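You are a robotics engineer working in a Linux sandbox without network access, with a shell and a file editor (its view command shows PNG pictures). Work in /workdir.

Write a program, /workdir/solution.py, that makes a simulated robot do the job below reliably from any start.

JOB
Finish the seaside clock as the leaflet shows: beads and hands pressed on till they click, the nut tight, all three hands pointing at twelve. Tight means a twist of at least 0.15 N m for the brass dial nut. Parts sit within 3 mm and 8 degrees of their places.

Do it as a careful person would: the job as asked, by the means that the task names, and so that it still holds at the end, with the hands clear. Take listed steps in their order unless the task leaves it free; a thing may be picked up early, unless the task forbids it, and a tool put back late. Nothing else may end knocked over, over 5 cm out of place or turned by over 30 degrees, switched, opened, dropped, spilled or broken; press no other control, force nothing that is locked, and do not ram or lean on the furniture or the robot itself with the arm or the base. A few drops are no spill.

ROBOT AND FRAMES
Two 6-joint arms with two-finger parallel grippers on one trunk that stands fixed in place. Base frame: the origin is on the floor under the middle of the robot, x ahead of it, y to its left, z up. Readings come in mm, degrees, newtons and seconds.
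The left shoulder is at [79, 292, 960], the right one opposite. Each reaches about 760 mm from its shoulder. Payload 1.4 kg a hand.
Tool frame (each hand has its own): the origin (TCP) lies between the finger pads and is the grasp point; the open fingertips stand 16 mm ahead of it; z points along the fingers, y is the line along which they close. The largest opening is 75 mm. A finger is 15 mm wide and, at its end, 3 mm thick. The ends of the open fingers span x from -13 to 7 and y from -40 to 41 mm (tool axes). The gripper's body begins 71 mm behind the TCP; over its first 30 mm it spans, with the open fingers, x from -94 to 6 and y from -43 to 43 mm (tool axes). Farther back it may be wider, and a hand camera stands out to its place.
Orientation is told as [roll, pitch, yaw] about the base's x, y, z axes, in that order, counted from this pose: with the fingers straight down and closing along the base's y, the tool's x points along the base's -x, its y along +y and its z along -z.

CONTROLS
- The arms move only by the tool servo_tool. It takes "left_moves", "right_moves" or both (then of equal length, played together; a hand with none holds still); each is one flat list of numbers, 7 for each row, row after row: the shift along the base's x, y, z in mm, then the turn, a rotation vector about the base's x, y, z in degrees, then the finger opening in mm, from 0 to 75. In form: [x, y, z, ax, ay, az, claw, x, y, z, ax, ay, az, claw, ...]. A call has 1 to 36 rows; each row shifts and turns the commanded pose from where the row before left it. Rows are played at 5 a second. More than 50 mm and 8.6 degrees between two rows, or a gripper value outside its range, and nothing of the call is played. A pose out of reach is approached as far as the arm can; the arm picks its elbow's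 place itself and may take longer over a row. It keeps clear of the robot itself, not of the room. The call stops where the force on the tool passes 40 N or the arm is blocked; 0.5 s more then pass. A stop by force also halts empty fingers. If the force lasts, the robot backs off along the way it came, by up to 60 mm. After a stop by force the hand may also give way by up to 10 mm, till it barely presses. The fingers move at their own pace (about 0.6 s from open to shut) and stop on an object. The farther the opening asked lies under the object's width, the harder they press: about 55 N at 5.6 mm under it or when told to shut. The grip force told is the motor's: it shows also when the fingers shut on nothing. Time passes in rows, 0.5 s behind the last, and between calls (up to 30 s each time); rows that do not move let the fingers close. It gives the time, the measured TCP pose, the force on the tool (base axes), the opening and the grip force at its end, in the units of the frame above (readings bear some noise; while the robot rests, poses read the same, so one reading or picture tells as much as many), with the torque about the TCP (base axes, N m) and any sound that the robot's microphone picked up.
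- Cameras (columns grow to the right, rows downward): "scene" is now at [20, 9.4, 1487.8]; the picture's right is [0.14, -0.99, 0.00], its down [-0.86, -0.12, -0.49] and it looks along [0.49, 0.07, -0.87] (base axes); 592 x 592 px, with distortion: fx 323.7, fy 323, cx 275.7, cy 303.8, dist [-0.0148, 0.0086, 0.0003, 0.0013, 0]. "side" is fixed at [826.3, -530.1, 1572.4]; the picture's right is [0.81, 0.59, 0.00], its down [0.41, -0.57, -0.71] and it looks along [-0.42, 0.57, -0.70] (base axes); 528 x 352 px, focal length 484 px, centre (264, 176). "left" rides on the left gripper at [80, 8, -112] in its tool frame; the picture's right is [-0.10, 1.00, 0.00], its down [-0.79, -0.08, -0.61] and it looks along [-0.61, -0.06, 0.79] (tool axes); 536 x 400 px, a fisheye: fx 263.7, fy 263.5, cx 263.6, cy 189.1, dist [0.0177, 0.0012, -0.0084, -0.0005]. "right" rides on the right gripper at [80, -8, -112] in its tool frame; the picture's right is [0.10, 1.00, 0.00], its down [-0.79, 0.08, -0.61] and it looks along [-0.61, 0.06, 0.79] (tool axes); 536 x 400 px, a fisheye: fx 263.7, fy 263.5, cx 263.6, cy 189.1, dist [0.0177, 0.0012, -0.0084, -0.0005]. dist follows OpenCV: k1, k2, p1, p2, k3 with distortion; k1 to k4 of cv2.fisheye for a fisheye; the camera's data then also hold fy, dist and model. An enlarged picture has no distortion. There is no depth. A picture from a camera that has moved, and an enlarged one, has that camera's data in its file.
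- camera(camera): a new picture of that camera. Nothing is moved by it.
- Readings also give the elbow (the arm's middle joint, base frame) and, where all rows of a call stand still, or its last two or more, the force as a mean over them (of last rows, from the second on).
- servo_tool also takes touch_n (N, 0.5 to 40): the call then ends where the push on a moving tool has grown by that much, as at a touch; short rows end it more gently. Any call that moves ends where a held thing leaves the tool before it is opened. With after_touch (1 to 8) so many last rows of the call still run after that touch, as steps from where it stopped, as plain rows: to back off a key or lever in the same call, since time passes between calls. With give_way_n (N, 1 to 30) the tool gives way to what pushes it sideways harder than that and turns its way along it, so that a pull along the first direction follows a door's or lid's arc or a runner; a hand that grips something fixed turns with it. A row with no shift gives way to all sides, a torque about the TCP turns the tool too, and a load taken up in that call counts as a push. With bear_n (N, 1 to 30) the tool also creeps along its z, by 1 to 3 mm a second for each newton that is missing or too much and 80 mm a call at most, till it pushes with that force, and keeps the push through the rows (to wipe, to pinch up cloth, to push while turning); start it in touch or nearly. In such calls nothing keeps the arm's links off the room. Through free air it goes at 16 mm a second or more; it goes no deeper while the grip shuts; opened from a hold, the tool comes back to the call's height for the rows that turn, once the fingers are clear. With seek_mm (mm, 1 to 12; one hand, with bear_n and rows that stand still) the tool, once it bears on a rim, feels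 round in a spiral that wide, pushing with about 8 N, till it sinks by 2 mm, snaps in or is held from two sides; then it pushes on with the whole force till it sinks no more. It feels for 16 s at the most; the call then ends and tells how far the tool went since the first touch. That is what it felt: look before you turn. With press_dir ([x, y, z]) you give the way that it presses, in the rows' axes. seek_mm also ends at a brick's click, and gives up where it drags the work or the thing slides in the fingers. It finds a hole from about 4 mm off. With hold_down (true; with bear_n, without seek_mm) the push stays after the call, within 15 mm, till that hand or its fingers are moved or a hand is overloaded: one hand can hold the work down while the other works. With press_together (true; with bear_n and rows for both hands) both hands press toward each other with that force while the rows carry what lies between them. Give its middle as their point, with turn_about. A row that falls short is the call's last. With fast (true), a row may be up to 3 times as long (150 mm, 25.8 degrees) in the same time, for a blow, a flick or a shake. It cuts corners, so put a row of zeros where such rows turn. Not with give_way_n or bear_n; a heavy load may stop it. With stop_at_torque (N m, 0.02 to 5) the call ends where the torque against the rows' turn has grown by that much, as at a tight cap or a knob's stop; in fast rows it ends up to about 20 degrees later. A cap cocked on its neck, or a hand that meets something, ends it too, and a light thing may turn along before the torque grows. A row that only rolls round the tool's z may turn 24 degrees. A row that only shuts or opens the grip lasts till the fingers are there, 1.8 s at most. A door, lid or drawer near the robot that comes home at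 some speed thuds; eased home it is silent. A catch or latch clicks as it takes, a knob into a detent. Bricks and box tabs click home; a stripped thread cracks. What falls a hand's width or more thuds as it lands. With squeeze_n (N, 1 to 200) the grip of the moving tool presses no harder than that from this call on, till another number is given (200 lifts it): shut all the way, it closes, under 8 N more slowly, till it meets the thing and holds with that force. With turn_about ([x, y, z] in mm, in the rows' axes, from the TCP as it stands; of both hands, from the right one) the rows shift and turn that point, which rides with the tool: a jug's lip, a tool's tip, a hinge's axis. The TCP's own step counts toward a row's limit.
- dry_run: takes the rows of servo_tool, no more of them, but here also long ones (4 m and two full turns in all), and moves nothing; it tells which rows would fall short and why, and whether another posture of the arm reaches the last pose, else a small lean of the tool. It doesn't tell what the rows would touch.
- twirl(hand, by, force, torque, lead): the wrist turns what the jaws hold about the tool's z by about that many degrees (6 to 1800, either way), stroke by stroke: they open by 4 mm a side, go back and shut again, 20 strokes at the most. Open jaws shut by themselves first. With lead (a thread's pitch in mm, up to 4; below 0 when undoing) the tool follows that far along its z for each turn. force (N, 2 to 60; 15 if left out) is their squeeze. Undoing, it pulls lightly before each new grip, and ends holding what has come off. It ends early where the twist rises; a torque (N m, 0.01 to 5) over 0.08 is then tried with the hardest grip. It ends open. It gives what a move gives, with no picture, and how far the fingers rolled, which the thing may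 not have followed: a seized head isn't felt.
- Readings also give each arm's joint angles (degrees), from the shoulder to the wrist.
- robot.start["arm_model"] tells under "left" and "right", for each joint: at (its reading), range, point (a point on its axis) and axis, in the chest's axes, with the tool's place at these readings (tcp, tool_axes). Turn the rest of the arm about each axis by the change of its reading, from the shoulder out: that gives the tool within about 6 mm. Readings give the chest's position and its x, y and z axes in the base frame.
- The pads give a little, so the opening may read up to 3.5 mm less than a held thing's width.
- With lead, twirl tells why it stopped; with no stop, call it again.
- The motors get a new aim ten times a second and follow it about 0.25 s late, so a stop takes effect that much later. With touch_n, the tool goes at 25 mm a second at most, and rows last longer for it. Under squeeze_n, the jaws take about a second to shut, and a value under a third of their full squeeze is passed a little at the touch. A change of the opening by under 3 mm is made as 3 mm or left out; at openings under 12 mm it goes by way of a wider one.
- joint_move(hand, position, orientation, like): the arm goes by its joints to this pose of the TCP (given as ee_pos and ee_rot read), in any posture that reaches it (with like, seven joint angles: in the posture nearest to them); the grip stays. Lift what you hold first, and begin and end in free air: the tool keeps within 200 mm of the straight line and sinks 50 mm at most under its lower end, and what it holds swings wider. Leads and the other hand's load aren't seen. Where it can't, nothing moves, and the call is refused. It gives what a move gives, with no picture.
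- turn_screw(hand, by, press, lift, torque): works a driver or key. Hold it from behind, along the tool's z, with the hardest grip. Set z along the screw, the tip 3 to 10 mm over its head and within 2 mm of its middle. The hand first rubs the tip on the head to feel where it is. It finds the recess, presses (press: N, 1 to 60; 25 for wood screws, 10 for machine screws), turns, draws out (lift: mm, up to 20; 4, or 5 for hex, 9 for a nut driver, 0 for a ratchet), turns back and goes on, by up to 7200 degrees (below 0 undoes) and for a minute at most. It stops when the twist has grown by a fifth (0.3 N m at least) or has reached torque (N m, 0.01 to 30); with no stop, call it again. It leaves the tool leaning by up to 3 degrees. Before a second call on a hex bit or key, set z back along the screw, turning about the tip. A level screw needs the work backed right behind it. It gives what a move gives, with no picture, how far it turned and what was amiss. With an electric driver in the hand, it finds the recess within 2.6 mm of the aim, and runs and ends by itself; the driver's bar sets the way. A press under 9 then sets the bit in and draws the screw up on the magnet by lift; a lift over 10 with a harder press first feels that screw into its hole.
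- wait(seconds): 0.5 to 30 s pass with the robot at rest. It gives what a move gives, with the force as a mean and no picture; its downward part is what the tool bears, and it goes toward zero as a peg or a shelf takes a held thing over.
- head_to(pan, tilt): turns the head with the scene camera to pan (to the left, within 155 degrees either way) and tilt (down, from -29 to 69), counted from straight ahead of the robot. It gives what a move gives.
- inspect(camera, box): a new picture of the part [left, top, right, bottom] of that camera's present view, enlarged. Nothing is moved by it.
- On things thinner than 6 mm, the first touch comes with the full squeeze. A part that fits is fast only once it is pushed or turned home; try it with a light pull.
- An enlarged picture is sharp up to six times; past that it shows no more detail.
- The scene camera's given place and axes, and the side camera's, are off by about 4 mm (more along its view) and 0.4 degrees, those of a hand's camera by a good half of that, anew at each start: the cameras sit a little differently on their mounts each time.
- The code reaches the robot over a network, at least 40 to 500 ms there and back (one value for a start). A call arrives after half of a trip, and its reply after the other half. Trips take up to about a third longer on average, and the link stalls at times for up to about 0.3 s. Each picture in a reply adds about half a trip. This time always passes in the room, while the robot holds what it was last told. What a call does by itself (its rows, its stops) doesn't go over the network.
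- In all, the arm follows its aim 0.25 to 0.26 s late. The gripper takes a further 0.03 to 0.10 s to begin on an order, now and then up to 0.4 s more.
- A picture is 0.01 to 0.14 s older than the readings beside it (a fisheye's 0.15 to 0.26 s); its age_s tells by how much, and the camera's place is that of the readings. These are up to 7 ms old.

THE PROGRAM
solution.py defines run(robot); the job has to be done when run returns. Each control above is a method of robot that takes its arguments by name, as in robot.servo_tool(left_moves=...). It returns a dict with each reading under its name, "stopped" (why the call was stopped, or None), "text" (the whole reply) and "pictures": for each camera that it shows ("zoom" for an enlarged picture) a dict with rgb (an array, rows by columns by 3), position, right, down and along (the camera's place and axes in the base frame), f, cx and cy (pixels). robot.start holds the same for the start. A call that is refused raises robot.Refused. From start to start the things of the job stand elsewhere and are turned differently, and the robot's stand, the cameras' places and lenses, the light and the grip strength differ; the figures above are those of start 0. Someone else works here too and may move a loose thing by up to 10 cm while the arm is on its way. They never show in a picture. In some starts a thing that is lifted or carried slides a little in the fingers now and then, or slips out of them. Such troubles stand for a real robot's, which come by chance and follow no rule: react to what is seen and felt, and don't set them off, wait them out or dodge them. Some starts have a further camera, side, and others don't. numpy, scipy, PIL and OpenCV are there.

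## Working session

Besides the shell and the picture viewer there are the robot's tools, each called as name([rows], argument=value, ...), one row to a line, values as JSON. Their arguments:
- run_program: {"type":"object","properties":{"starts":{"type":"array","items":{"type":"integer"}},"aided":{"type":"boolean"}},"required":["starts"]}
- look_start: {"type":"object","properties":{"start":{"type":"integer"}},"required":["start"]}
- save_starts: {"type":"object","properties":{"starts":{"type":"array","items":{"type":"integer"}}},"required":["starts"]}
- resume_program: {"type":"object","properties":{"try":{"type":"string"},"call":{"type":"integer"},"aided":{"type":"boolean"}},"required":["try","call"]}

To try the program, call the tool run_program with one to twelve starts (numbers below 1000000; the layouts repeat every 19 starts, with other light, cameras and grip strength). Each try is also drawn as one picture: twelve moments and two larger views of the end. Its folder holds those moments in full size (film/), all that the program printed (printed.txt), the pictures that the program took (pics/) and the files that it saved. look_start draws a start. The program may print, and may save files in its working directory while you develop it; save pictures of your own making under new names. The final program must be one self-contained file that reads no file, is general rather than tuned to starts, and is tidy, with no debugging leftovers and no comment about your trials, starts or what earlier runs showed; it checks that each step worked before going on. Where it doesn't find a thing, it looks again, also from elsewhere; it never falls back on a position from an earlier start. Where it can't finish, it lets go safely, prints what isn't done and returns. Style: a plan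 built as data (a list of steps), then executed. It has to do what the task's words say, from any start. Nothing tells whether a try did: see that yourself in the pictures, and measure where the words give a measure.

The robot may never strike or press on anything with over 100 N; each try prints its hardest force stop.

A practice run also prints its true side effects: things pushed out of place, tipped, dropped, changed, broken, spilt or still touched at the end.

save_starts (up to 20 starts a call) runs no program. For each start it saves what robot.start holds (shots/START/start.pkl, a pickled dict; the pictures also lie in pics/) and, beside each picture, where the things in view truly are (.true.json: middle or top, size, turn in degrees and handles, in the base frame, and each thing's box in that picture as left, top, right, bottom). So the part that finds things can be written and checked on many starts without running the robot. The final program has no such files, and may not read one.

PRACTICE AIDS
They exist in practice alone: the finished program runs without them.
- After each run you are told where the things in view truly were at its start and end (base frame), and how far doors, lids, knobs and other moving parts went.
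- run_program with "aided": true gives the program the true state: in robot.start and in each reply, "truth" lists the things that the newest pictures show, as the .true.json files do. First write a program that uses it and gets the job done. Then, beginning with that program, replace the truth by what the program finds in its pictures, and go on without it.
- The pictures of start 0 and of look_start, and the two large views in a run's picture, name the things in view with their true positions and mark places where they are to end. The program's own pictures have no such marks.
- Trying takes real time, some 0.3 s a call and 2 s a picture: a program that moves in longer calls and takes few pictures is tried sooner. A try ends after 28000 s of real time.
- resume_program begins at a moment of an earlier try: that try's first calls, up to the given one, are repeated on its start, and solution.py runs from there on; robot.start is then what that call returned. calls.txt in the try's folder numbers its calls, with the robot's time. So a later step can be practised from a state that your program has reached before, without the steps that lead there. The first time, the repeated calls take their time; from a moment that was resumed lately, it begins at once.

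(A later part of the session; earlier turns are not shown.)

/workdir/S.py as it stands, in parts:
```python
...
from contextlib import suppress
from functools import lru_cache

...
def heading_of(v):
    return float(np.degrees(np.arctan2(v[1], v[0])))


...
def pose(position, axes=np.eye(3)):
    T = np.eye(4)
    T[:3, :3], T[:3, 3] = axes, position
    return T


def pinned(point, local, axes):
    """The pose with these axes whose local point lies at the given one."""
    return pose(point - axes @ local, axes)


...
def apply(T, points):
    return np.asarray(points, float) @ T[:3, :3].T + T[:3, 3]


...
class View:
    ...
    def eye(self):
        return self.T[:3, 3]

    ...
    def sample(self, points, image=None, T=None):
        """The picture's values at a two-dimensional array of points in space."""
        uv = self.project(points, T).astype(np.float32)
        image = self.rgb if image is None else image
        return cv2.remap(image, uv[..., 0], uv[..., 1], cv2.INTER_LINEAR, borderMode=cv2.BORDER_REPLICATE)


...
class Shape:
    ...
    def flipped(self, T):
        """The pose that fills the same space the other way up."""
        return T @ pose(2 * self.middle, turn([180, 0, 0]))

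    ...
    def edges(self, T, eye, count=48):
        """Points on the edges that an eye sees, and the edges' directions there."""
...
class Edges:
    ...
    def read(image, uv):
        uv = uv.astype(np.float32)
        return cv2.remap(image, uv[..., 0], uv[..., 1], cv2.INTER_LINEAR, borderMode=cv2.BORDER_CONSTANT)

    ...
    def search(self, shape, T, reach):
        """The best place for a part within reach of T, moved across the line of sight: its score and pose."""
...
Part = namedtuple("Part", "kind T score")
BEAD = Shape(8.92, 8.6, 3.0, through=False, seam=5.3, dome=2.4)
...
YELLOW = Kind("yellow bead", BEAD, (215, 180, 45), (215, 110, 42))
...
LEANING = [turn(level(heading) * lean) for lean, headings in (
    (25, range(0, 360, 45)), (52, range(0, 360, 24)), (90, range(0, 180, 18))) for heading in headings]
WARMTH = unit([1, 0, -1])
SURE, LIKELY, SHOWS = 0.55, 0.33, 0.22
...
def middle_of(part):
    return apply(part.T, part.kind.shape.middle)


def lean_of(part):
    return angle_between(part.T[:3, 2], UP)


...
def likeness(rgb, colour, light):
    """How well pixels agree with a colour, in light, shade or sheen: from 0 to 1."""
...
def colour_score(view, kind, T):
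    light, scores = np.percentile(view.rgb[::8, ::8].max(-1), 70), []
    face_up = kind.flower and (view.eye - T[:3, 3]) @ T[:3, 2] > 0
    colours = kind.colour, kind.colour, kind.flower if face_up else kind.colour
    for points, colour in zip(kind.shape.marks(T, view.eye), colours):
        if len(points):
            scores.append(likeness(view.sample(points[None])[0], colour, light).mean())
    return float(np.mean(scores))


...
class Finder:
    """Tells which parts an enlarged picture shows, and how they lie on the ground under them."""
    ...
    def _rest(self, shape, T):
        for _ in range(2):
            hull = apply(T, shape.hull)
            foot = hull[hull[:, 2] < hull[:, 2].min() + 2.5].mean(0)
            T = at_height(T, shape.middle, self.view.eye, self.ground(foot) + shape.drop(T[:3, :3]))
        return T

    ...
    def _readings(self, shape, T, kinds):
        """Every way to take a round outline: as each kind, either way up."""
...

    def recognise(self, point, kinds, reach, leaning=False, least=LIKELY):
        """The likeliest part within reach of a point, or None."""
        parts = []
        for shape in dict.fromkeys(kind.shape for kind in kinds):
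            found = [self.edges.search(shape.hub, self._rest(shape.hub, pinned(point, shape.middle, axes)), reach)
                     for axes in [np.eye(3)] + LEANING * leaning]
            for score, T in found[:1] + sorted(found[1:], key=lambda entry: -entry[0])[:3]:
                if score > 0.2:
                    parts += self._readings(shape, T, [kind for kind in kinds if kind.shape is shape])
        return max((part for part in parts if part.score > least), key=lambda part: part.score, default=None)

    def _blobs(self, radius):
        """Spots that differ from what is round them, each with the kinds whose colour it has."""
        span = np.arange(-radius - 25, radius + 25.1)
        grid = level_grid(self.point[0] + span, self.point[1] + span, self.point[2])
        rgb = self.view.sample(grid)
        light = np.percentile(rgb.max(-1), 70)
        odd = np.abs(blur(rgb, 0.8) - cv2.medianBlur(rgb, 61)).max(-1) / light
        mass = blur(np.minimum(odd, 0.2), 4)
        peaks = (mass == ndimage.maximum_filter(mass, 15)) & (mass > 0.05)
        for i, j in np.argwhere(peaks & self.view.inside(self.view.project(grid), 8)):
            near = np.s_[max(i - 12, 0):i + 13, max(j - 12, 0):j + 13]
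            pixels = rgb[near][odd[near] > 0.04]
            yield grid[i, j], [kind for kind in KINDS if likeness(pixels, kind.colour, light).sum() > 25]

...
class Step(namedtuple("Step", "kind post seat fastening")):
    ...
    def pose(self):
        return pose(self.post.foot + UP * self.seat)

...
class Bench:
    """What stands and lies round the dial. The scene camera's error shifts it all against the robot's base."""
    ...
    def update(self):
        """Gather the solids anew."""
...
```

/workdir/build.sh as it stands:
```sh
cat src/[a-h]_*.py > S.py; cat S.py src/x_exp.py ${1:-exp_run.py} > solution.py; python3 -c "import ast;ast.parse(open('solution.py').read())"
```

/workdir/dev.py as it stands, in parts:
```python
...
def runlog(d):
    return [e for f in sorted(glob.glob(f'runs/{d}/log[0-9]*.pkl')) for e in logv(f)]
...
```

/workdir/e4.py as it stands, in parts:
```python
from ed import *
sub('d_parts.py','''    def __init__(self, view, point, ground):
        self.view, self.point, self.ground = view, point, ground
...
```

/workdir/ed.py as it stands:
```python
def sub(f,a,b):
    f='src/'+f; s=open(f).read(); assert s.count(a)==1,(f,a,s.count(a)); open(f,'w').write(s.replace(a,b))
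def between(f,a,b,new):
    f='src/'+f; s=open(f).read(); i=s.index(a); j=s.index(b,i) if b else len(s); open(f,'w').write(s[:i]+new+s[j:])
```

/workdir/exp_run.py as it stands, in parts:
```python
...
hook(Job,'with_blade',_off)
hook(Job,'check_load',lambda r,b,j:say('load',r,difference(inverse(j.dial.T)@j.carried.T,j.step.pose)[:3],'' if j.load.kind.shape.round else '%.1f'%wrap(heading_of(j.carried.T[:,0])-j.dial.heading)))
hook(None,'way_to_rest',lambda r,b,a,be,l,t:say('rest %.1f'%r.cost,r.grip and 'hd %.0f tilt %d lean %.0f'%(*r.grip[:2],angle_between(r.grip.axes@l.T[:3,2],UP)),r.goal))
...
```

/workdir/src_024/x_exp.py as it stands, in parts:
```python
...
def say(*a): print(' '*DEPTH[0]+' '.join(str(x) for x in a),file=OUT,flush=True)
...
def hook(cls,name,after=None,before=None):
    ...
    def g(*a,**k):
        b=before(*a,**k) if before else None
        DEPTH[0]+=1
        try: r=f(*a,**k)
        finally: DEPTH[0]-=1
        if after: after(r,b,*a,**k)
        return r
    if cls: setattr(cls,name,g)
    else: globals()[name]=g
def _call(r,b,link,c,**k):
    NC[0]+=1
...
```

View /workdir/pics/g.png

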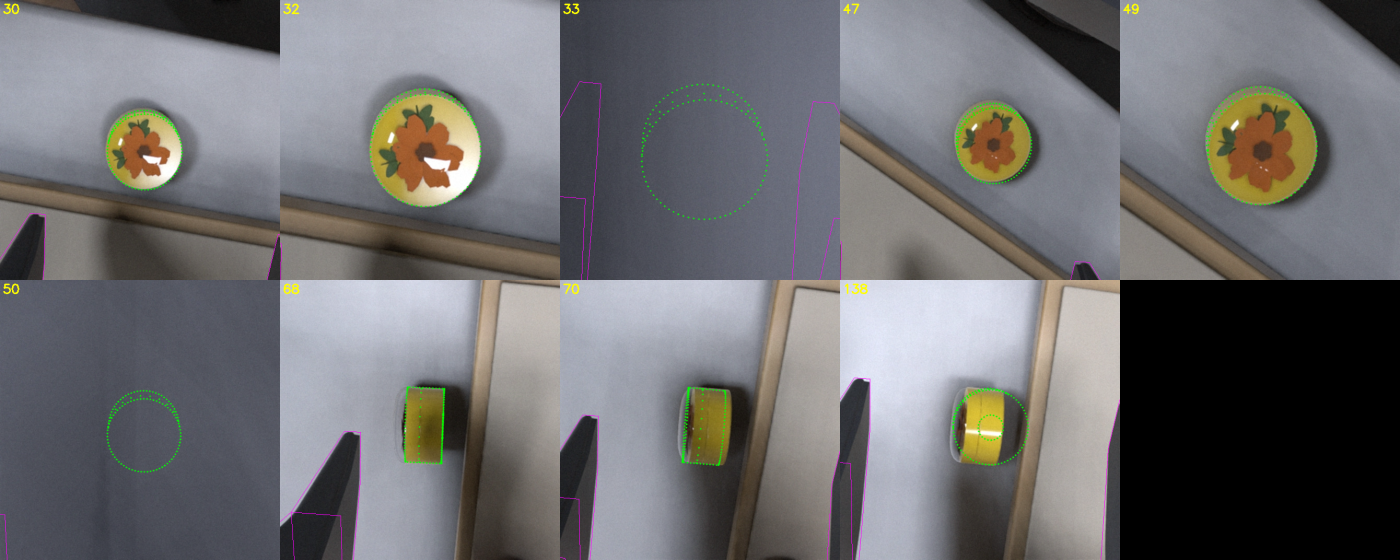

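```bash
cd /workdir && cat src/c_edges.py && cat dev.py && python3 v.py s=450 029_start22 68r 70r 138r 86r 104r 142r
```

```text
# ------------------------------------------------------------------- edges

class Shape:
    """A round part in its own frame: origin in the middle of its underside, z up its axis, x along its blade."""

    BLADE_Z = 1.0

    def __init__(self, radius, height, bore=0.0, through=True, seam=0.0, chamfer=0.0, dome=0.0, blade=()):
        self.radius, self.height, self.bore, self.through = radius, height, bore, through
        self.seam, self.chamfer, self.middle = seam, chamfer, UP * height / 2
        self.blade = np.array([(*corner, self.BLADE_Z) for corner in blade]).reshape(-1, 3)
        self.round, self.reversible = not blade, through and not blade
        self.hub = self if self.round else Shape(radius, height, bore, through, seam, chamfer)
        rim = circle(12) * radius
        self.hull = np.vstack([rim, rim + UP * height, 0.6 * rim + UP * (height + dome), self.blade])

    def flipped(self, T):
        """The pose that fills the same space the other way up."""
        return T @ pose(2 * self.middle, turn([180, 0, 0]))

    def drop(self, axes):
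        """How far the lowest point lies under the middle."""
        return -((self.hull - self.middle) @ axes[2]).min()

    def marks(self, T, eye):
        """Points that an eye sees: on the wall, on the face's rim and nearer its middle."""
        e, ring = unit(apply(inverse(T), eye)), circle(20)
        wall = ring[ring @ e > 0.2] * self.radius
        face, z = ring[:len(ring) * (abs(e[2]) > 0.2)], UP * self.height * (e[2] > 0)
        groups = (np.vstack([wall + 0.6 * self.middle, wall + 1.4 * self.middle]),
                  face * 0.87 * self.radius + z, face * max(0.47 * self.radius, self.bore + 1.1) + z)
        return [apply(T, points) for points in groups]

    def edges(self, T, eye, count=48):
        """Points on the edges that an eye sees, and the edges' directions there."""
        e = apply(inverse(T), eye)
        ring = circle(count)
        around = np.cross(UP, ring)
        facing, sparse = ring @ e > self.radius, np.arange(count) % 3 == 0
        above, below = e[2] > self.height, e[2] < 0
        circles = [(self.radius, 0.0, facing | below),
                   (self.radius, self.height - self.chamfer, facing | above),
                   (self.radius - self.chamfer, self.height, np.full(count, above and self.chamfer > 0)),
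                   (self.radius, self.seam, facing & sparse & (self.seam > 0)),
                   (self.bore, 0.0, sparse & (below and self.bore > 0)),
                   (self.bore, self.height, sparse & (above and self.bore > 0 and self.through))]
        points = [ring[seen] * radius + z * UP for radius, z, seen in circles]
        ways = [around[seen] for _, _, seen in circles]
        off_axis = np.hypot(e[0], e[1])
        if off_axis > self.radius:
            spread = np.degrees(np.arccos(self.radius / off_axis))
            steps = int(count / 6 * self.height / self.radius * off_axis / np.linalg.norm(e))
            for side in (-1, 1):
                rise = (np.arange(steps) + 0.5)[:, None] / max(steps, 1) * self.height * UP
                points.append(level(heading_of(e) + side * spread) * self.radius + rise)
                ways.append(np.tile(UP, (steps, 1)))
        for side in (-1, 1):
            corners = self.blade * [1, side, 1]
            for a, b in zip(corners, corners[1:]):
                line = np.linspace(a, b, int(np.linalg.norm(b - a) / 2.5) + 3)[1:-1]
                on_top = line + (e - line) * (self.height - self.BLADE_Z) / max(e[2] - self.BLADE_Z, 1.0)
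                line = line[np.hypot(on_top[:, 0], on_top[:, 1]) > self.radius + 0.5]
                points.append(line)
                ways.append(np.tile(unit(b - a), (len(line), 1)))
        return apply(T, np.concatenate(points)), np.concatenate(ways) @ T[:3, :3].T


class Edges:
    """The colour edges of an enlarged picture, scaled to a given number of pixels for each mm at a point."""

    def __init__(self, view, point, density):
        self.view = view
        self.scale = min(1.0, density * np.linalg.norm(point - view.eye) / view.f[0])
        self.density = self.scale * view.f[0] / np.linalg.norm(point - view.eye)
        size = int(round(view.rgb.shape[1] * self.scale)), int(round(view.rgb.shape[0] * self.scale))
        self.scale = np.array(size) / view.rgb.shape[1::-1]
        image = blur(cv2.resize(np.sqrt(view.rgb.astype(np.float32) + 8), size, interpolation=cv2.INTER_AREA), 0.8)
        gx, gy = cv2.Sobel(image, -1, 1, 0), cv2.Sobel(image, -1, 0, 1)
        self.tensor = np.stack([(gx * gx).sum(-1), (gx * gy).sum(-1), (gy * gy).sum(-1)], -1)
        self.grain = 2.5 * np.median(self.tensor[..., 0] + self.tensor[..., 2]) + 0.25
        self.open = np.ones(self.tensor.shape[:2], np.float32)
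        for outline in view.blinds:
            cv2.fillConvexPoly(self.open, cv2.convexHull(np.rint(outline * self.scale).astype(np.int32)), 0.0)
        self.tensor *= self.open[..., None]
        self.maps = None

    def pixels(self, points):
        return (self.view.project(points) + 0.5) * self.scale - 0.5

    def normals(self, points, ways):
        uv = self.pixels(points)
        along = self.pixels(points + 0.1 * ways) - uv
        return uv, along[:, ::-1] * [1, -1] / (np.linalg.norm(along, axis=1, keepdims=True) + 1e-9)

    def strength(self, tensor, nx, ny):
        """How well the edges agree with a direction across them: 1 at best, 0 by chance."""
        across = tensor[..., 0] * nx * nx + 2 * tensor[..., 1] * nx * ny + tensor[..., 2] * ny * ny
        whole = tensor[..., 0] + tensor[..., 2]
        return ((across / (whole + 1e-6)) ** 4 - 0.27) / 0.73 * whole / (whole + self.grain)

    @staticmethod
    def read(image, uv):
        uv = uv.astype(np.float32)
        return cv2.remap(image, uv[..., 0], uv[..., 1], cv2.INTER_LINEAR, borderMode=cv2.BORDER_CONSTANT)

    def along(self, points, ways):
        """How well an edge shows along a line."""
        uv, n = self.normals(points, ways)
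        return self.strength(self.read(self.tensor, uv[None])[0], *n.T).mean()

    def score(self, shape, T):
        """How well a part's edges show, in the direction in which they show least."""
        uv, n = self.normals(*shape.edges(T, self.view.eye))
        due = (n.T * np.maximum(self.read(self.open, uv[None])[0], 0.1)) @ n
        shown = (n.T * self.strength(self.read(self.tensor, uv[None])[0], *n.T)) @ n
        return float(np.linalg.eigvals(np.linalg.solve(due + 0.5 * np.eye(2), shown)).real.min())

    def search(self, shape, T, reach):
        """The best place for a part within reach of T, moved across the line of sight: its score and pose."""
        if self.maps is None:
            angles = np.arange(12) * np.pi / 12
            self.maps = [blur(self.strength(self.tensor, np.cos(a), np.sin(a)), 0.7) for a in angles]
        uv, n = self.normals(*shape.edges(T, self.view.eye))
        bins = np.rint(np.arctan2(n[:, 1], n[:, 0]) * 12 / np.pi).astype(int) % 12
        span = int(reach * self.density) + 1
        total = np.zeros((2 * span + 1,) * 2, np.float32)
        shares = np.sum(n @ np.linalg.inv(n.T @ n + 0.5 * np.eye(2)) * n, 1).astype(np.float32) / 2
        for (u, v), k, share in zip(np.rint(uv).astype(int) - span, bins, shares):
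            block = share * self.maps[k][max(v, 0):max(v + 2 * span + 1, 0), max(u, 0):max(u + 2 * span + 1, 0)]
            total[max(-v, 0):max(-v, 0) + block.shape[0], max(-u, 0):max(-u, 0) + block.shape[1]] += block
        v, u = np.unravel_index(np.argmax(total), total.shape)
        depth = (T[:3, 3] - self.view.eye) @ self.view.T[:3, 2]
        shift = self.view.T[:3, :2] @ ((np.array([u, v]) - span) / self.scale / self.view.f * depth)
        return float(total[v, u]), shifted(T, shift)

    def refine(self, shape, T, doubt, widths=(1.0, 0.7, 0.5, 0.35, 0.25, 0.2)):
        """Fit a part's edges. doubt maps six free numbers of spread one to its shift and turn."""
        start, x = T, np.zeros(doubt.shape[1])
        centre = pose(shape.middle)

        def placed(x):
            return stepped(start @ centre, doubt @ x) @ inverse(centre)

        for width in widths:
            T = placed(x)
            points, ways = shape.edges(T, self.view.eye, 96)
            uv, n = self.normals(points, ways)
            sigma = max(width * self.density, 1.0)
            t = np.linspace(-2.5, 2.5, 31) * sigma
            tensor = self.read(self.tensor, uv[:, None] + n[:, None] * t[:, None])
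            fit = np.maximum(self.strength(tensor, n[:, :1], n[:, 1:]), 0)
            weight = fit ** 2 * np.sqrt(tensor[..., 0] + tensor[..., 2]) * np.exp(-0.5 * (t / sigma) ** 2)
            offset = (weight * t).sum(1) / (weight.sum(1) + 1e-9)
            trust = (fit * weight).sum(1) / (weight.sum(1) + 1e-9) / (1 + (offset / sigma) ** 2)
            local = apply(inverse(T), points)
            J = np.stack([((self.pixels(apply(placed(x + 0.01 * e), local)) - uv) * n).sum(1) / 0.01
                          for e in np.eye(len(x))], -1)
            weighted = J.T * trust / (0.4 * self.density) ** 2
            x = x + np.linalg.solve(weighted @ J + np.eye(len(x)), weighted @ (1.2 * offset) - x)
        return placed(x)
import json,pickle,glob,os
import numpy as np, cv2
from PIL import Image
from scipy.spatial.transform import Rotation as Rot
def load(p):
    d=json.load(open(p+'.json'))
    for k in ('position','right','down','along','dist'):
        if k in d: d[k]=np.array(d[k],float)
    d['rgb']=np.array(Image.open(p+'.png').convert('RGB'))
    return d
def ray(d,u,v):
    r=(u-d['cx'])/d['f']*d['right']+(v-d['cy'])/d['f']*d['down']+d['along']
    return r/np.linalg.norm(r)
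def onz(d,u,v,z):
    r=ray(d,u,v); return d['position']+r*(z-d['position'][2])/r[2]
def tri(obs):
    A=np.zeros((3,3));b=np.zeros(3)
    for d,u,v in obs:
        r=ray(d,u,v);P=np.eye(3)-np.outer(r,r);A+=P;b+=P@d['position']
    return np.linalg.solve(A,b)
def things(i):
    th={}
    for f in glob.glob(f'shots/{i}/pics/*.true.json'):
        for t in json.load(open(f))['things']:
            th[(t['name'],tuple(t['centre']))]=t
    return list(th.values())
def start(i): return pickle.load(open(f'shots/{i}/start.pkl','rb'))
def R2(a):
    a=np.radians(a);return np.array([[np.cos(a),-np.sin(a)],[np.sin(a),np.cos(a)]])
def und(d,u,v):
    K=np.array([[d['f'],0,d['cx']],[0,d.get('fy',d['f']),d['cy']],[0,0,1]])
    p=cv2.undistortPoints(np.array([[[u,v]]],float),K,d['dist'])[0,0]
    return p[0]*d['f']+d['cx'],p[1]*d['f']+d['cy']
def board(i):
    t={x['name']:x for x in things(i%19)}
    a=t['hour hand']['yaw']+90
    return np.array(t['minute hand']['centre'][:2])-R2(a)@(R2(-8)@(np.array([402,381])-[413.5,151.4])),a
def proj(d,P):
    M=np.array([d['right'],d['down'],d['along']]);X=(np.atleast_2d(P)-d['position'])@M.T
    K=np.array([[d['f'],0,d['cx']],[0,d.get('fy',d['f']),d['cy']],[0,0,1]])
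    return cv2.projectPoints(X,np.zeros(3),np.zeros(3),K,d.get('dist',np.zeros(5)))[0][:,0]
def logv(path):
    import S
    L=pickle.load(open(path,'rb'))
    for e in L:
        if 'view' in e:
            v=S.View.__new__(S.View); v.blinds=[]; v.__dict__.update(e['view']); e['v']=v
            if v.rgb.ndim<3: v.rgb=cv2.imdecode(v.rgb,1)
    return L
def grid(ims,out,cols=4,size=400):
    ims=[cv2.resize(np.ascontiguousarray(i),(size,int(size*i.shape[0]/i.shape[1])),interpolation=cv2.INTER_AREA) for i in ims]
    h=max(i.shape[0] for i in ims); rows=(len(ims)+cols-1)//cols
    W=np.zeros((rows*h,cols*size,3),np.uint8)
    for k,i in enumerate(ims): W[(k//cols)*h:(k//cols)*h+i.shape[0],(k%cols)*size:(k%cols+1)*size]=i
    Image.fromarray(W).save(out)

def overlay(v,shape,T,col=(0,255,0),crop=None,scale=1):
    im=cv2.resize(v.rgb,None,fx=scale,fy=scale,interpolation=cv2.INTER_CUBIC) if scale!=1 else v.rgb.copy()
    im=np.ascontiguousarray(im)
    P,_=shape.edges(T,v.eye,72); uv=(v.project(P)+.5)*scale-.5
    for u in uv: cv2.circle(im,tuple(np.rint(u*8).astype(int).tolist()),8,col,-1,cv2.LINE_AA,3)
    if crop:
        c=np.rint((uv.max(0)+uv.min(0))/2).astype(int); r=int(crop*np.ptp(uv,axis=0).max()/2)
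        im=cv2.copyMakeBorder(im,r,r,r,r,cv2.BORDER_CONSTANT); c=np.clip(c,0,[im.shape[1]-2*r,im.shape[0]-2*r]); im=im[c[1]:c[1]+2*r,c[0]:c[0]+2*r]
    return im
def shape_of(e):
    import S
    sh=S.Shape.__new__(S.Shape); sh.__dict__.update(e['shape']); return sh
def dial_pics(d):
    f=sorted(glob.glob(d+'/pics/*.png'))
    k=f.index([x for x in f if 'scene' in x and not os.path.basename(x).startswith('000')][0])
    return load(f[k][:-4]),load(f[k+1][:-4])
def runlog(d):
    return [e for f in sorted(glob.glob(f'runs/{d}/log[0-9]*.pkl')) for e in logv(f)]
def kind_of(n):
    import S
    return [k for k in S.KINDS if k.name==n][0]
```

View /workdir/pics/g.png

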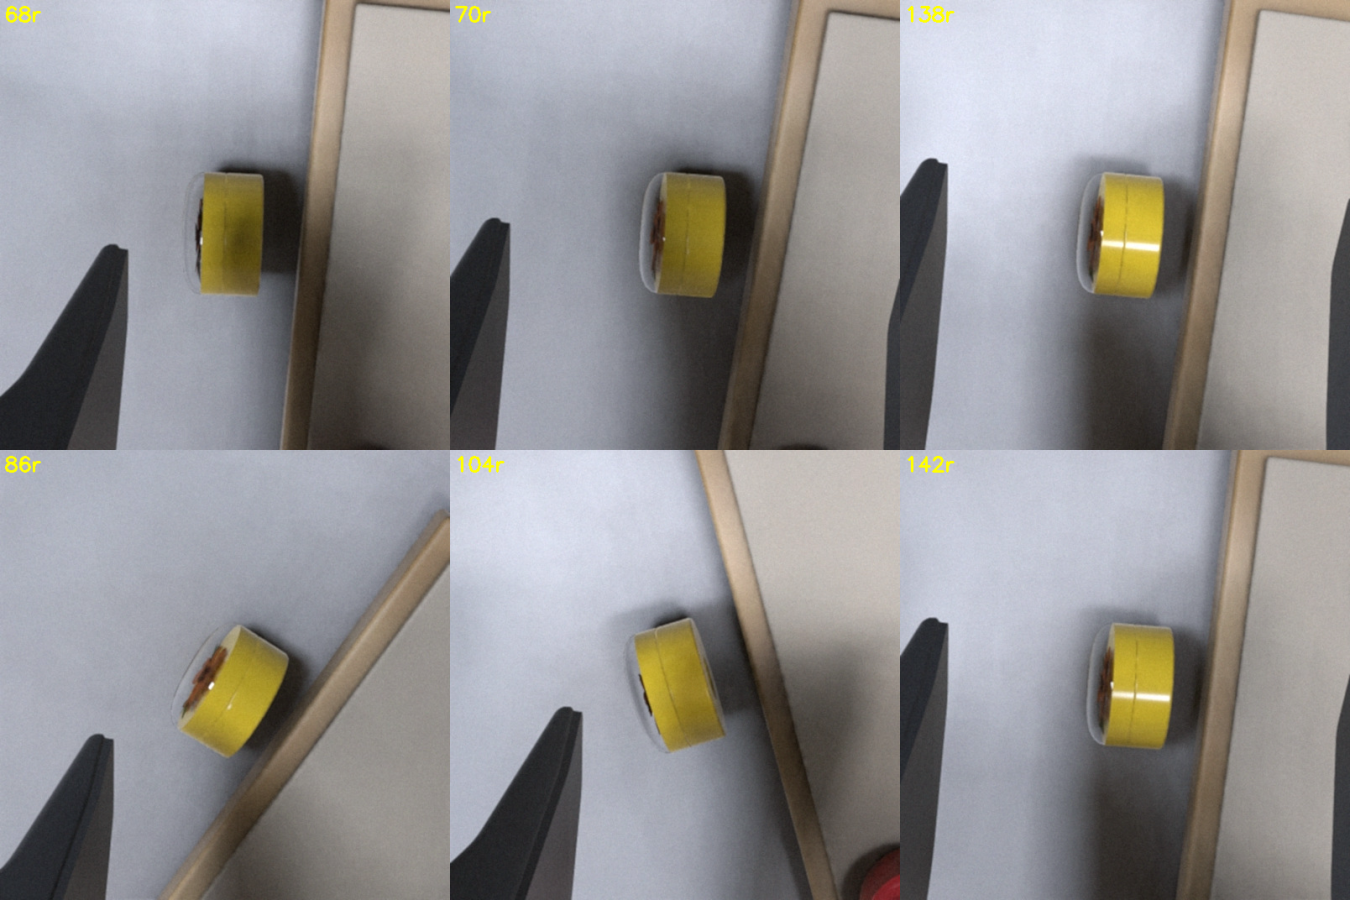

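```bash
cd /workdir && PYTHONPATH=. python3 - <<'EOF'
s=open('exp_run.py').read()
s=s.replace("hook(Job,'check_load',lambda r,b,j:say","hook(Job,'check_load',lambda r,b,j,**k:say")
open('exp_run.py','w').write(s)
s=open('src/x_exp.py').read()
s=s.replace("        if after: after(r,b,*a,**k)\n","""        try:
            if after: after(r,b,*a,**k)
        except RuntimeError: raise
        except Exception: say('HOOKERR',name,traceback.format_exc()[-200:])
""")
open('src/x_exp.py','w').write(s)
EOF
grep -c "j,\*\*k:say" exp_run.py; grep -c HOOKERR src/x_exp.py; sh build.sh
cat > t41.py <<'EOF'
from dev import *
from S import *
import S,sys
np.set_printoptions(suppress=True,precision=2,linewidth=200)
L=runlog('029_start22')
class D: pass
for i in (68,70,86,104,138):
    e=L[i]; v=e['v']; d=D(); d.T=e['dial']; d.centre=d.T[:3,3]
    b=Bench(d,np.zeros(6)); b.frame=e['frame']; b.update()
    T0=e['T0']; mid=apply(T0,BEAD.middle)
    f=Finder(v,mid,b.ground,3,T0[:3,2])
    found=[f.edges.search(BEAD,f._rest(BEAD,pinned(mid,BEAD.middle,axes)),16) for axes in [np.eye(3)]+LEANING]
    print(i)
    for sc,T in sorted(found,key=lambda e:-e[0])[:7]:
        p=Part(YELLOW,T,sc)
        print('  %.2f lean %.0f hd %.0f'%(sc,lean_of(p),heading_of(T[:3,2])),middle_of(p),'col %.2f %.2f'%(colour_score(v,YELLOW,T),colour_score(v,YELLOW,BEAD.flipped(T))),['%.2f/%.0f/%.0f'%(q.score,lean_of(q),heading_of(q.T[:3,2])) for q in f._readings(BEAD,T,[YELLOW])])
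EOF
python3 t41.py; ls t*.py | tr '\n' ' '; grep -l "identify" t*.py
```

```text
1
1
68
  0.44 lean 90 hd -90 [ 218.96 -267.22  748.78] col 0.84 0.84 ['0.58/90/-97', '0.51/90/83']
  0.40 lean 0 hd 0 [ 218.09 -265.29  742.99] col 0.17 0.35 ['0.17/172/-12']
  0.37 lean 52 hd 78 [ 217.4  -265.73  748.68] col 0.34 0.46 ['0.14/54/88', '0.14/125/-91']
  0.37 lean 25 hd 135 [ 218.88 -265.92  747.12] col 0.15 0.39 ['0.11/155/-16']
  0.35 lean 25 hd 180 [ 218.84 -265.91  747.25] col 0.21 0.50 ['0.13/157/-8']
  0.35 lean 52 hd 102 [ 218.56 -266.16  749.25] col 0.37 0.50 ['0.13/50/101', '0.12/129/-80']
  0.35 lean 25 hd 90 [ 217.32 -266.12  746.51] col 0.21 0.37 ['0.14/160/-65']
70
  0.46 lean 0 hd 0 [ 217.45 -264.49  743.  ] col 0.16 0.38 ['0.19/170/-6']
  0.42 lean 25 hd -135 [ 217.36 -263.9   746.72] col 0.16 0.42 ['0.21/163/19']
  0.41 lean 25 hd 135 [ 216.39 -265.22  746.24] col 0.17 0.33 ['0.12/160/-45']
  0.41 lean 25 hd 90 [ 217.26 -265.61  746.82] col 0.19 0.40 ['0.13/157/-70']
  0.40 lean 52 hd 174 [ 217.86 -264.67  749.4 ] col 0.27 0.47 ['0.11/43/171', '0.15/136/-8']
  0.39 lean 52 hd -114 [ 217.27 -264.32  749.12] col 0.30 0.50 ['0.14/49/-107', '0.17/131/72']
  0.38 lean 25 hd 180 [ 219.42 -265.02  747.87] col 0.25 0.61 ['0.11/24/176', '0.17/156/-5']
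86
  0.47 lean 25 hd -135 [ 217.56 -265.81  747.29] col 0.18 0.42 ['0.23/162/36']
  0.43 lean 0 hd 0 [ 218.26 -265.96  743.89] col 0.15 0.43 ['0.24/171/11']
  0.40 lean 25 hd -45 [ 217.99 -266.72  747.27] col 0.31 0.50 ['0.12/13/-73', '0.17/166/114']
  0.39 lean 52 hd -114 [ 217.28 -265.16  749.69] col 0.30 0.52 ['0.16/51/-108', '0.21/129/71']
  0.39 lean 52 hd 174 [ 217.85 -267.06  749.51] col 0.31 0.54 ['0.12/47/-179', '0.20/132/0']
  0.38 lean 25 hd 180 [ 218.36 -266.9   747.54] col 0.23 0.61 ['0.19/155/4']
  0.38 lean 25 hd -90 [ 216.29 -265.29  747.  ] col 0.17 0.42 ['0.29/163/56']
104
  0.36 lean 0 hd 0 [ 216.68 -266.3   742.38] col 0.15 0.32 ['0.07/176/-1']
  0.34 lean 25 hd 90 [ 215.22 -267.27  745.76] col 0.14 0.31 ['0.09/161/-90']
  0.33 lean 25 hd 135 [ 219.35 -266.96  747.4 ] col 0.25 0.54 ['0.15/158/-37']
  0.30 lean 25 hd 45 [ 215.67 -267.11  745.78] col 0.17 0.35 ['0.07/167/-106']
  0.29 lean 25 hd -0 [ 215.51 -265.93  745.64] col 0.20 0.38 ['0.06/165/173']
  0.28 lean 25 hd 180 [ 218.23 -265.71  746.81] col 0.14 0.33 ['0.14/160/-13']
  0.27 lean 52 hd -114 [ 216.28 -264.36  747.94] col 0.35 0.60 ['0.07/55/-121', '0.09/125/57']
138
  0.45 lean 0 hd 0 [ 219.14 -264.6   744.42] col 0.27 0.59 ['0.15/2/-158', '0.22/178/5']
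  0.42 lean 52 hd 174 [ 218.69 -264.18  749.78] col 0.28 0.48 ['0.13/54/173', '0.16/126/-7']
  0.41 lean 52 hd -114 [ 218.02 -264.15  749.67] col 0.31 0.53 ['0.16/50/-108', '0.22/129/70']
  0.41 lean 52 hd -90 [ 218.36 -263.84  749.78] col 0.32 0.57 ['0.18/49/-95', '0.23/131/82']
  0.40 lean 25 hd 90 [ 218.8  -265.78  747.74] col 0.28 0.51 ['0.12/19/95', '0.16/161/-80']
  0.40 lean 90 hd -90 [ 218.68 -265.83  748.99] col 0.87 0.87 ['0.50/91/-98', '0.56/89/82']
  0.40 lean 25 hd 135 [ 218.82 -265.43  747.63] col 0.28 0.48 ['0.11/18/113', '0.17/161/-61']
t1.py t10.py t11.py t12.py t13.py t14.py t15.py t16.py t17.py t2.py t3.py t30.py t31.py t32.py t33.py t34.py t35.py t36.py t37.py t38.py t39.py t4.py t40.py t41.py t5.py t6.py t7.py t8.py t9.py t13.py
```

```bash
cd /workdir && sed -n 66,80p runs/029_start22/calls.txt | cut -c1-200; cat t13.py | head -40; for d in runs/029_*; do echo $d; grep -E "^way|^refit|^correct|TROUBLE|settle" $d/log.txt | head -12 | cut -c1-100; done
```

```text
66 93.2 s servo_tool
67 93.3 s inspect
68 93.5 s inspect
69 93.7 s inspect
70 95.4 s servo_tool
71 97.0 s servo_tool
72 98.0 s servo_tool
73 99.0 s servo_tool
74 100.0 s servo_tool
75 101.0 s servo_tool
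76 101.2 s inspect
77 103.9 s servo_tool
78 105.1 s servo_tool
79 106.9 s servo_tool
80 107.0 s dry_run
from dev import *
from S import *
from reg import bench_of
import re,sys,time
from multiprocessing import Pool
def ps(p): return 'None' if p is None else '%s%.2f%s'%(p.kind.name[0],p.score,('' if lean_of(p)<6 else '/%d'%lean_of(p))+('' if p.kind.shape.round else 'h%d'%heading_of(p.T[:,0])))
def f(d):
    L=runlog(d); out=[]; t0=time.process_time(); n=0
    for l in open(f'runs/{d}/log.txt'):
        m=re.match(r' *examine (\d+) ',l)
        if not m or int(m[1])>=len(L): continue
        e=L[int(m[1])]
        if 'frame' not in e: continue
        p=Part(kind_of(e['kind']),e['T0'],0)
        if p.kind.shape.round or n>11: continue
        j=Job.__new__(Job); j.bench=bench_of(e); n+=1; sh=p.kind.shape
        if p.T[2,2]<0: p=p._replace(T=sh.flipped(p.T))
        a,b=j.identify(p,e['v']),j.identify(p._replace(T=sh.flipped(p.T)),e['v'])
        out.append(m[1]+':'+ps(a)+('' if a and b and alike(a,b) else '|'+ps(b)[1:]))
    return d[:3]+d[9:]+' %.1fs '%((time.process_time()-t0)/max(n,1))+' '.join(out).replace('0.','.')
cv2.setNumThreads(0)
for r in Pool(2).imap(f,[os.path.basename(x) for a in sys.argv[1:] for x in sorted(glob.glob('runs/'+a+'*'))]): print(r)
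runs/029_start116
way right cost 61.5 hd -5 tilt -24 pinch None RELAY to right 1.6s
refit 37 0.88 [-0.2 -0.1  1.9 -0.   0.  -0. ] tool [-1.7  2.7 41.4] w 47.6
correct -1.7
settle True 4 [0.7 0.5 0.8] sag -0.1
refit 38 0.35 [ 2.5 -0.3 -0.7 -0.   0.  -0. ] tool [-1.8 -0.7 10.6] w 29.6
refit 39 0.36 [ 2.7  0.7 -0.1  0.  -0.   0. ] tool [-1.7  0.2 10.4] w 16.8
runs/029_start117
way right cost 15.7 hd 351 tilt -16 pinch 0.5 RELAY to right 2.2s
way right cost 3.9 hd -5 tilt -16 pinch 1 RELAY to right 4.6s
refit 32 0.93 [-0.7 -0.2  3.4 -0.   0.  -0. ] tool [ 7.2 -2.3 50.7] w 47.5
correct -3.1
settle True 2 [-0.   0.6  0.5] sag -0.0
refit 33 -0.03 [-1.3 -0.9  1.6 -0.  -0.  -0. ] tool [-4.3 -1.5 21.4] w 29.7
refit 34 -0.05 [ 0.5  0.4  0.  -0.   0.  -0. ] tool [-5.9 -0.3 22.3] w 17.2
runs/029_start22
way right cost 15.6 hd 352 tilt -16 pinch 0.5 RELAY to right 2.3s
way right cost 3.9 hd -5 tilt -16 pinch 1 RELAY to right 4.5s
refit 32 0.90 [-0.7 -0.2  2.5 -0.   0.  -0. ] tool [ 6.2 -4.2 53.1] w 48.0
correct -2.2
settle True 4 [ 0.5 -0.5  0.5] sag 0.1
refit 33 -0.05 [-0.1 -0.   4.  -0.  -0.  -0. ] tool [-4.2  0.4 18.8] w 30.0
TROUBLE carry_out the fingers did not shut on the yellow bead | call 77 pic 33 | carry_out fetch pic
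way right cost 3.9 hd -5 tilt -16 pinch 1 RELAY to right 4.9s
refit 49 0.87 [-0.5 -0.6  1.3 -0.1  0.1  0. ] tool [13.2  7.8 60.8] w 48.2
correct -1.1
 settle True 1 [ 0.5  0.3 -0.3] sag 0.1
way left cost 5.2 hd 5 tilt -20 pinch None RELAY to left 1.4s
runs/029_start41
way right cost 15.6 hd 353 tilt -16 pinch 0.5 RELAY to right 2.2s
refit 30 0.94 [-0.  -0.   0.1 -0.   0.  -0. ] tool [ 2.3 -2.8 50.8] w 48.1
correct -0.1
settle True 1 [ 0.1 -0.3  0.2] sag -0.1
refit 31 -0.00 [ 0.1  0.4  4.5  0.  -0.   0.1] tool [-4.6  0.9 15.3] w 29.9
refit 32 0.08 [-0.9  0.7 -0.  -0.  -0.  -0.1] tool [-4.9  0.4 20.1] w 17.4
```

```bash
cd /workdir && cat src/b_view.py && cat > e1.py <<'EOF'
from ed import *
sub('d_parts.py',"(90, range(0, 180, 18))","(90, range(0, 180, 10))")
between('d_parts.py',"    def recognise(","    def _blobs(",'''    def _outline(self, shape, kinds, point, axes, reach):
        """Where an outline with these axes shows best: its score, how well its colours suit the kinds, its pose."""
        score, T = self.edges.search(shape.hub, self._rest(shape.hub, pinned(point, shape.middle, axes)), reach)
        colours = (colour_score(self.view, kind, S) for kind in kinds for S in (T, shape.flipped(T)))
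        return score, max(colours) if score > 0.2 else 0.0, T

    def recognise(self, point, kinds, reach, leaning=False, least=LIKELY):
        """The likeliest part within reach of a point, or None."""
        parts = []
        for shape in dict.fromkeys(kind.shape for kind in kinds):
            akin = [kind for kind in kinds if kind.shape is shape]
            found = [self._outline(shape, akin, point, axes, reach) for axes in [np.eye(3)] + LEANING * leaning]
            for score, _, T in found[:1] + sorted(found[1:], key=lambda entry: -entry[0] * (0.3 + entry[1]))[:3]:
                if score > 0.2:
                    parts += self._readings(shape, T, akin)
        return max((part for part in parts if part.score > least), key=lambda part: part.score, default=None)

''')
EOF
cat ed.py; cp S.py S_old.py; PYTHONPATH=. python3 e1.py && sh build.sh && sed -n 122,150p src/d_parts.py; cat reg.py | head -30
```

```text
# ---------------------------------------------------------------- pictures

class View:
    """A picture with its lens, its camera's pose and the outlines of what is known to block the view."""

    def __init__(self, picture):
        self.rgb = np.asarray(picture["rgb"])[..., :3]
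        axes = np.array([picture["right"], picture["down"], picture["along"]], float).T
        self.T = pose(picture["position"], Rotation.from_matrix(axes).as_matrix())
        self.f = np.array([picture["f"], picture.get("fy", picture["f"])], float)
        self.centre = np.array([picture["cx"], picture["cy"]], float)
        self.model = picture.get("model") if picture.get("dist") is not None else None
        self.dist = np.asarray(picture["dist"], float) if self.model else None
        self.blinds = []

    @property
    def eye(self):
        return self.T[:3, 3]

    def project(self, points, T=None):
        T = self.T if T is None else T
        X = (np.asarray(points, float) - T[:3, 3]) @ T[:3, :3]
        if self.model == "fisheye":
            r = np.maximum(np.hypot(X[..., 0], X[..., 1]), 1e-9)
            a = np.arctan2(r, X[..., 2])
            xy = X[..., :2] * (a * np.polyval(np.r_[self.dist[3::-1], 1], a * a) / r)[..., None]
        else:
            xy = X[..., :2] / np.maximum(X[..., 2:], 1e-3)
            if self.model:
                k1, k2, p1, p2, k3 = self.dist[:5]
                x, y = xy[..., 0], xy[..., 1]
                r2 = np.minimum(x * x + y * y, 4.0)
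                gain = 1 + r2 * (k1 + r2 * (k2 + r2 * k3))
                xy = np.stack([x * gain + 2 * p1 * x * y + p2 * (r2 + 2 * x * x),
                               y * gain + p1 * (r2 + 2 * y * y) + 2 * p2 * x * y], -1)
        return xy * self.f + self.centre - 0.5

    def inside(self, uv, margin=0):
        h, w = self.rgb.shape[:2]
        return ((uv[..., 0] >= margin) & (uv[..., 0] <= w - 1 - margin)
                & (uv[..., 1] >= margin) & (uv[..., 1] <= h - 1 - margin))

    def on_level(self, uv, z):
        """Where pixels of an enlarged picture meet the level plane at height z."""
        xy = (np.asarray(uv, float) + 0.5 - self.centre) / self.f
        rays = np.concatenate([xy, np.ones_like(xy[..., :1])], -1) @ self.T[:3, :3].T
        return self.eye + rays * (z - self.eye[2]) / rays[..., 2:]

    def sample(self, points, image=None, T=None):
        """The picture's values at a two-dimensional array of points in space."""
        uv = self.project(points, T).astype(np.float32)
        image = self.rgb if image is None else image
        return cv2.remap(image, uv[..., 0], uv[..., 1], cv2.INTER_LINEAR, borderMode=cv2.BORDER_REPLICATE)


def blur(image, sigma):
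    return cv2.GaussianBlur(np.asarray(image, np.float32), (0, 0), sigma)
def sub(f,a,b):
    f='src/'+f; s=open(f).read(); assert s.count(a)==1,(f,a,s.count(a)); open(f,'w').write(s.replace(a,b))
def between(f,a,b,new):
    f='src/'+f; s=open(f).read(); i=s.index(a); j=s.index(b,i) if b else len(s); open(f,'w').write(s[:i]+new+s[j:])

    def _readings(self, shape, T, kinds):
        """Every way to take a round outline: as each kind, either way up."""
        for S in (T, shape.flipped(T)):
            if shape.reversible and S[2, 2] < 0:
                continue
            S = self._rest(shape.hub, S)
            if max(colour_score(self.view, kind, S) for kind in kinds) < 0.25:
                continue
            S = self.edges.refine(shape, S if shape.round else self._spun(shape, S), np.diag([3, 3, 3, 8, 8, 8]),
                                  (1.0, 0.7, 0.5, 0.35))
            if shape.reversible and S[2, 2] < 0:
                S = shape.flipped(S)
            outline = self.edges.score(shape, S) * self._plausibility(shape, S)
            for kind in kinds:
                yield Part(kind, S, outline * min(1.0, 0.1 + colour_score(self.view, kind, S)))

    def _outline(self, shape, kinds, point, axes, reach):
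        """Where an outline with these axes shows best: its score, how well its colours suit the kinds, its pose."""
        score, T = self.edges.search(shape.hub, self._rest(shape.hub, pinned(point, shape.middle, axes)), reach)
        colours = (colour_score(self.view, kind, S) for kind in kinds for S in (T, shape.flipped(T)))
        return score, max(colours) if score > 0.2 else 0.0, T

    def recognise(self, point, kinds, reach, leaning=False, least=LIKELY):
        """The likeliest part within reach of a point, or None."""
        parts = []
        for shape in dict.fromkeys(kind.shape for kind in kinds):
            akin = [kind for kind in kinds if kind.shape is shape]
            found = [self._outline(shape, akin, point, axes, reach) for axes in [np.eye(3)] + LEANING * leaning]
"""survey + examine regression"""
from dev import *
from S import *
import re,sys,time
from multiprocessing import Pool
def bench_of(e):
    d=Dial.__new__(Dial); d.T=e['dial']; b=Bench(d,[0,0]); b.frame=e['frame']; b.update(); return b
def ps(p): return 'None' if p is None else '%s%.2f%s'%(p.kind.name[0],p.score,'' if lean_of(p)<10 else '/%d'%lean_of(p))
def survey(d):
    L=runlog(d); T=[e for e in L if e['tag']=='tile'][:10]
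    if not T or 'frame' not in T[0]: return d+' no tiles'
    b=bench_of(T[0]); lay=int(d.split('start')[1])%19; t0=time.process_time()
    b.note([p for e in T for p in Finder(e['v'],e['P'],b.ground).everything(125,LEAN)],T[0]['v'].eye)
    c,a=board(lay); M=pose([*c,0],turn([0,0,a]))@inverse(b.frame); left=list(b.loose); miss=[]; sc=[]
    for t in things(lay):
        k=[k for k in KINDS[:6] if k.name.split()[0] in t['name'].split() and ('bead' in k.name)==('bead' in t['name'])]
        if not k: continue
        m=[i for i,p in enumerate(left) if level_distance(apply(M,middle_of(p)),np.array(t['centre']))<12 and p.kind is k[0] and abs(lean_of(p)-t['tilt'])<25]
        if m: sc.append(left.pop(m[0]).score)
        else: miss.append('%s/%d'%(k[0].name,t['tilt']))
    return '%s L%d %.0fs min %.2f miss %s other %s'%(d,lay,time.process_time()-t0,min(sc),miss,[ps(p) for p in left])
def exam(d):
    L=runlog(d); out=[]
    for l in open(f'runs/{d}/log.txt'):
        m=re.match(r' *examine (\d+) ',l)
        if not m: continue
        e=L[int(m[1])]
        if 'frame' not in e: continue
        j=Job.__new__(Job); j.bench=bench_of(e); p=Part(kind_of(e['kind']),e['T0'],0)
        s=j.identify(p,e['v']); was=None if l.strip().endswith('None') else Part(p.kind,e['T'],0)
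```

```bash
cd /workdir && tail -n +31 reg.py; head -20 src/a_geom.py; cat > e1.py <<'EOF'
from ed import *
sub('a_geom.py',"from functools import lru_cache","from functools import cached_property, lru_cache")
sub('b_view.py',"    def project(self",'''    @cached_property
    def light(self):
        return np.percentile(self.rgb[::8, ::8].max(-1), 70)

    def project(self''')
sub('d_parts.py',"    light, scores = np.percentile(view.rgb[::8, ::8].max(-1), 70), []\n    face_up =","    scores, face_up = [],")
sub('d_parts.py',"likeness(view.sample(points[None])[0], colour, light)","likeness(view.sample(points[None])[0], colour, view.light)")
EOF
PYTHONPATH=. python3 e1.py && sh build.sh && grep -n -A9 "^def colour_score" S.py
```

```text
        same=s is not None and was is not None and s.kind is was.kind and alike(s,was)
        out.append(ps(s) if same else '[%s:%s was %s]'%(m[1],ps(s),ps(was)))
    return d+' '+' '.join(out)
LEAN=KINDS if 'lean' in sys.argv[1] else ()
if __name__=='__main__':
    ds=[os.path.basename(x) for a in sys.argv[2:] for x in sorted(glob.glob('runs/'+a+'*'))]
    cv2.setNumThreads(0)
    for r in Pool(2).imap(exam if sys.argv[1]=='exam' else survey,ds): print(r,flush=True)
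"""Finishes the seaside clock: beads, collar, nut and hands, in the order of the leaflet."""
import itertools
from collections import namedtuple
from contextlib import suppress
from functools import lru_cache

import cv2
import numpy as np
from scipy import ndimage
from scipy.optimize import least_squares
from scipy.spatial.transform import Rotation

UP = np.array([0.0, 0.0, 1.0])
TOOL_DOWN = np.diag([-1.0, 1.0, -1.0])
HANDS = ("left", "right")


class Trouble(Exception):
    """A step went otherwise than planned."""

636:def colour_score(view, kind, T):
637-    scores, face_up = [], kind.flower and (view.eye - T[:3, 3]) @ T[:3, 2] > 0
638-    colours = kind.colour, kind.colour, kind.flower if face_up else kind.colour
639-    for points, colour in zip(kind.shape.marks(T, view.eye), colours):
640-        if len(points):
641-            scores.append(likeness(view.sample(points[None])[0], colour, view.light).mean())
642-    return float(np.mean(scores))
643-
644-
645-def at_height(T, local, eye, z):
```

```bash
cd /workdir && export OMP_NUM_THREADS=1 && time python3 reg.py exam 029_start22 024 | sed 's/0\././g' | cut -c1-700
```

```text
029_start22 y.69 y.78 y.94 [50:None was None] p.89/169 y.61/89 [70:y.51/90 was None] [86:y.44/86 was y.00/179] [88:y.49/87 was None] [104:y.58/84 was None] [120:y.65/85 was None] [136:y.61/92 was y.00/90] [138:y.58/88 was y.00/179] y.56/88 [142:y.57/88 was y.00/131] y.55/89 [146:y.58/88 was y.00/130] y.56/88 [163:y.60/88 was y.00/179] y.57/88 [167:y.57/88 was y.00/179] y.56/88 [171:y.57/88 was y.00/179] y.56/89 y.58/89 [177:y.60/88 was y.00/179] y.57/88 y.58/88 [183:y.60/88 was y.00/179] y.56/89 [187:y.58/88 was None] [216:y.50/93 was None] [232:y.49/87 was y.00/166] [234:y.50/87 was y.00/167] [237:y.39/91 was y.00/159] [239:y.50/87 was y.00/179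] [241:y.52/88 was y.00/179] y.26/175 [246:y.49
024_start114 r.66 y.72 y.76 y.60 p.55 p.63 p.71 p.41 w.62 w.58 w.60 w.51/179 w.75/89 w.68/87 w.96 w.46 c.96 n.54 h.81 m.77 s.77
024_start116 r.64 y.82 y.85/18 y.89 y.84 y.79 y.82 y.64 p.56 p.81 p.81
024_start117 r.54 y.83 y.82/13 y.84/17 y.84/14 y.94/15 y.54 [173:None was None] y.47 [206:None was None]
024_start119 r.62 y.81 y.81 y.55 p.50 p.62 p.68 p.46 w.83 w.76 w.54 w.50/178 [230:w.70/87 was w.00/92] [232:w.62/91 was w.00/124] w.76/88 w.79/87 w.97 w.46 c.71 n.73 h.81 m.81 s.68 s.68 s.65 s.69
024_start120 r.67 r.77 r.67 y.79 y.83 y.65 p.74 p.78 p.79 p.47 p.62 p.53 w.78 [246:None was None] w.75 w.51/48 w.60 w.58 w.49 c.75 n.65 h.80 m.78 s.60
024_start122 r.65 y.84 y.74 y.67/178 y.62/88 y.67/87 y.91 y.64 p.48 p.78 p.83 p.44 w.82 w.80 w.63 w.72 w.77 w.59 c.95 n.62 h.70 m.76 s.71
024_start123 r.58 y.78 y.71 y.69 y.63 y.63 p.68 [111:None was None] p.74 p.75 p.54 w.64 w.77 w.60 w.58/178 w.53/93 [220:w.66/92 was w.00/163] w.71/86 w.64/87 w.96 w.47 c.82 n.65 h.63 m.64 s.56
024_start124 r.60/179 r.58/88 r.54/88 r.77 r.56 y.82 y.70 y.79/44 y.76 y.73 p.80 p.80 p.80 p.68 w.82 w.83 w.69 w.49 c.88 n.68 h.60 m.67 s.56
024_start126 r.62/179 r.51/89 [36:r.86/88 was r.00/65] r.46/46 r.74 r.59 y.81 y.77 y.60 p.58 p.59 [135:None was None] p.44 p.55 w.59 w.61 w.61 w.36 c.96 n.71 h.77 m.74 s.66 s.59 s.64
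024_start127 r.77 r.76 r.67 y.65 y.69 y.64 p.41 p.55 p.61 p.72 p.79 p.46 w.55 w.81 w.49 w.60 w.81 w.66 c.90 n.68 h.81 m.81 s.68
024_start131 r.79 r.78 r.66 y.81 y.73 y.70 y.81 [84:None was None] y.67 p.50 p.70 p.77 p.55 p.81 p.41 w.68 w.84 w.46 [224:w.46/44 was w.00] w.62 w.39 c.89 n.75 h.80 m.78 s.66
024_start132 r.78 r.80 r.66 y.78 y.82 y.65 y.80 y.64 p.47 p.82 p.68 p.79 p.51 w.51 w.79 w.40 w.40 w.40 w.52 w.70 w.43 c.89 n.71 h.79 m.81 s.63
real	0m19.778s
user	0m35.632s
sys	0m1.407s
```

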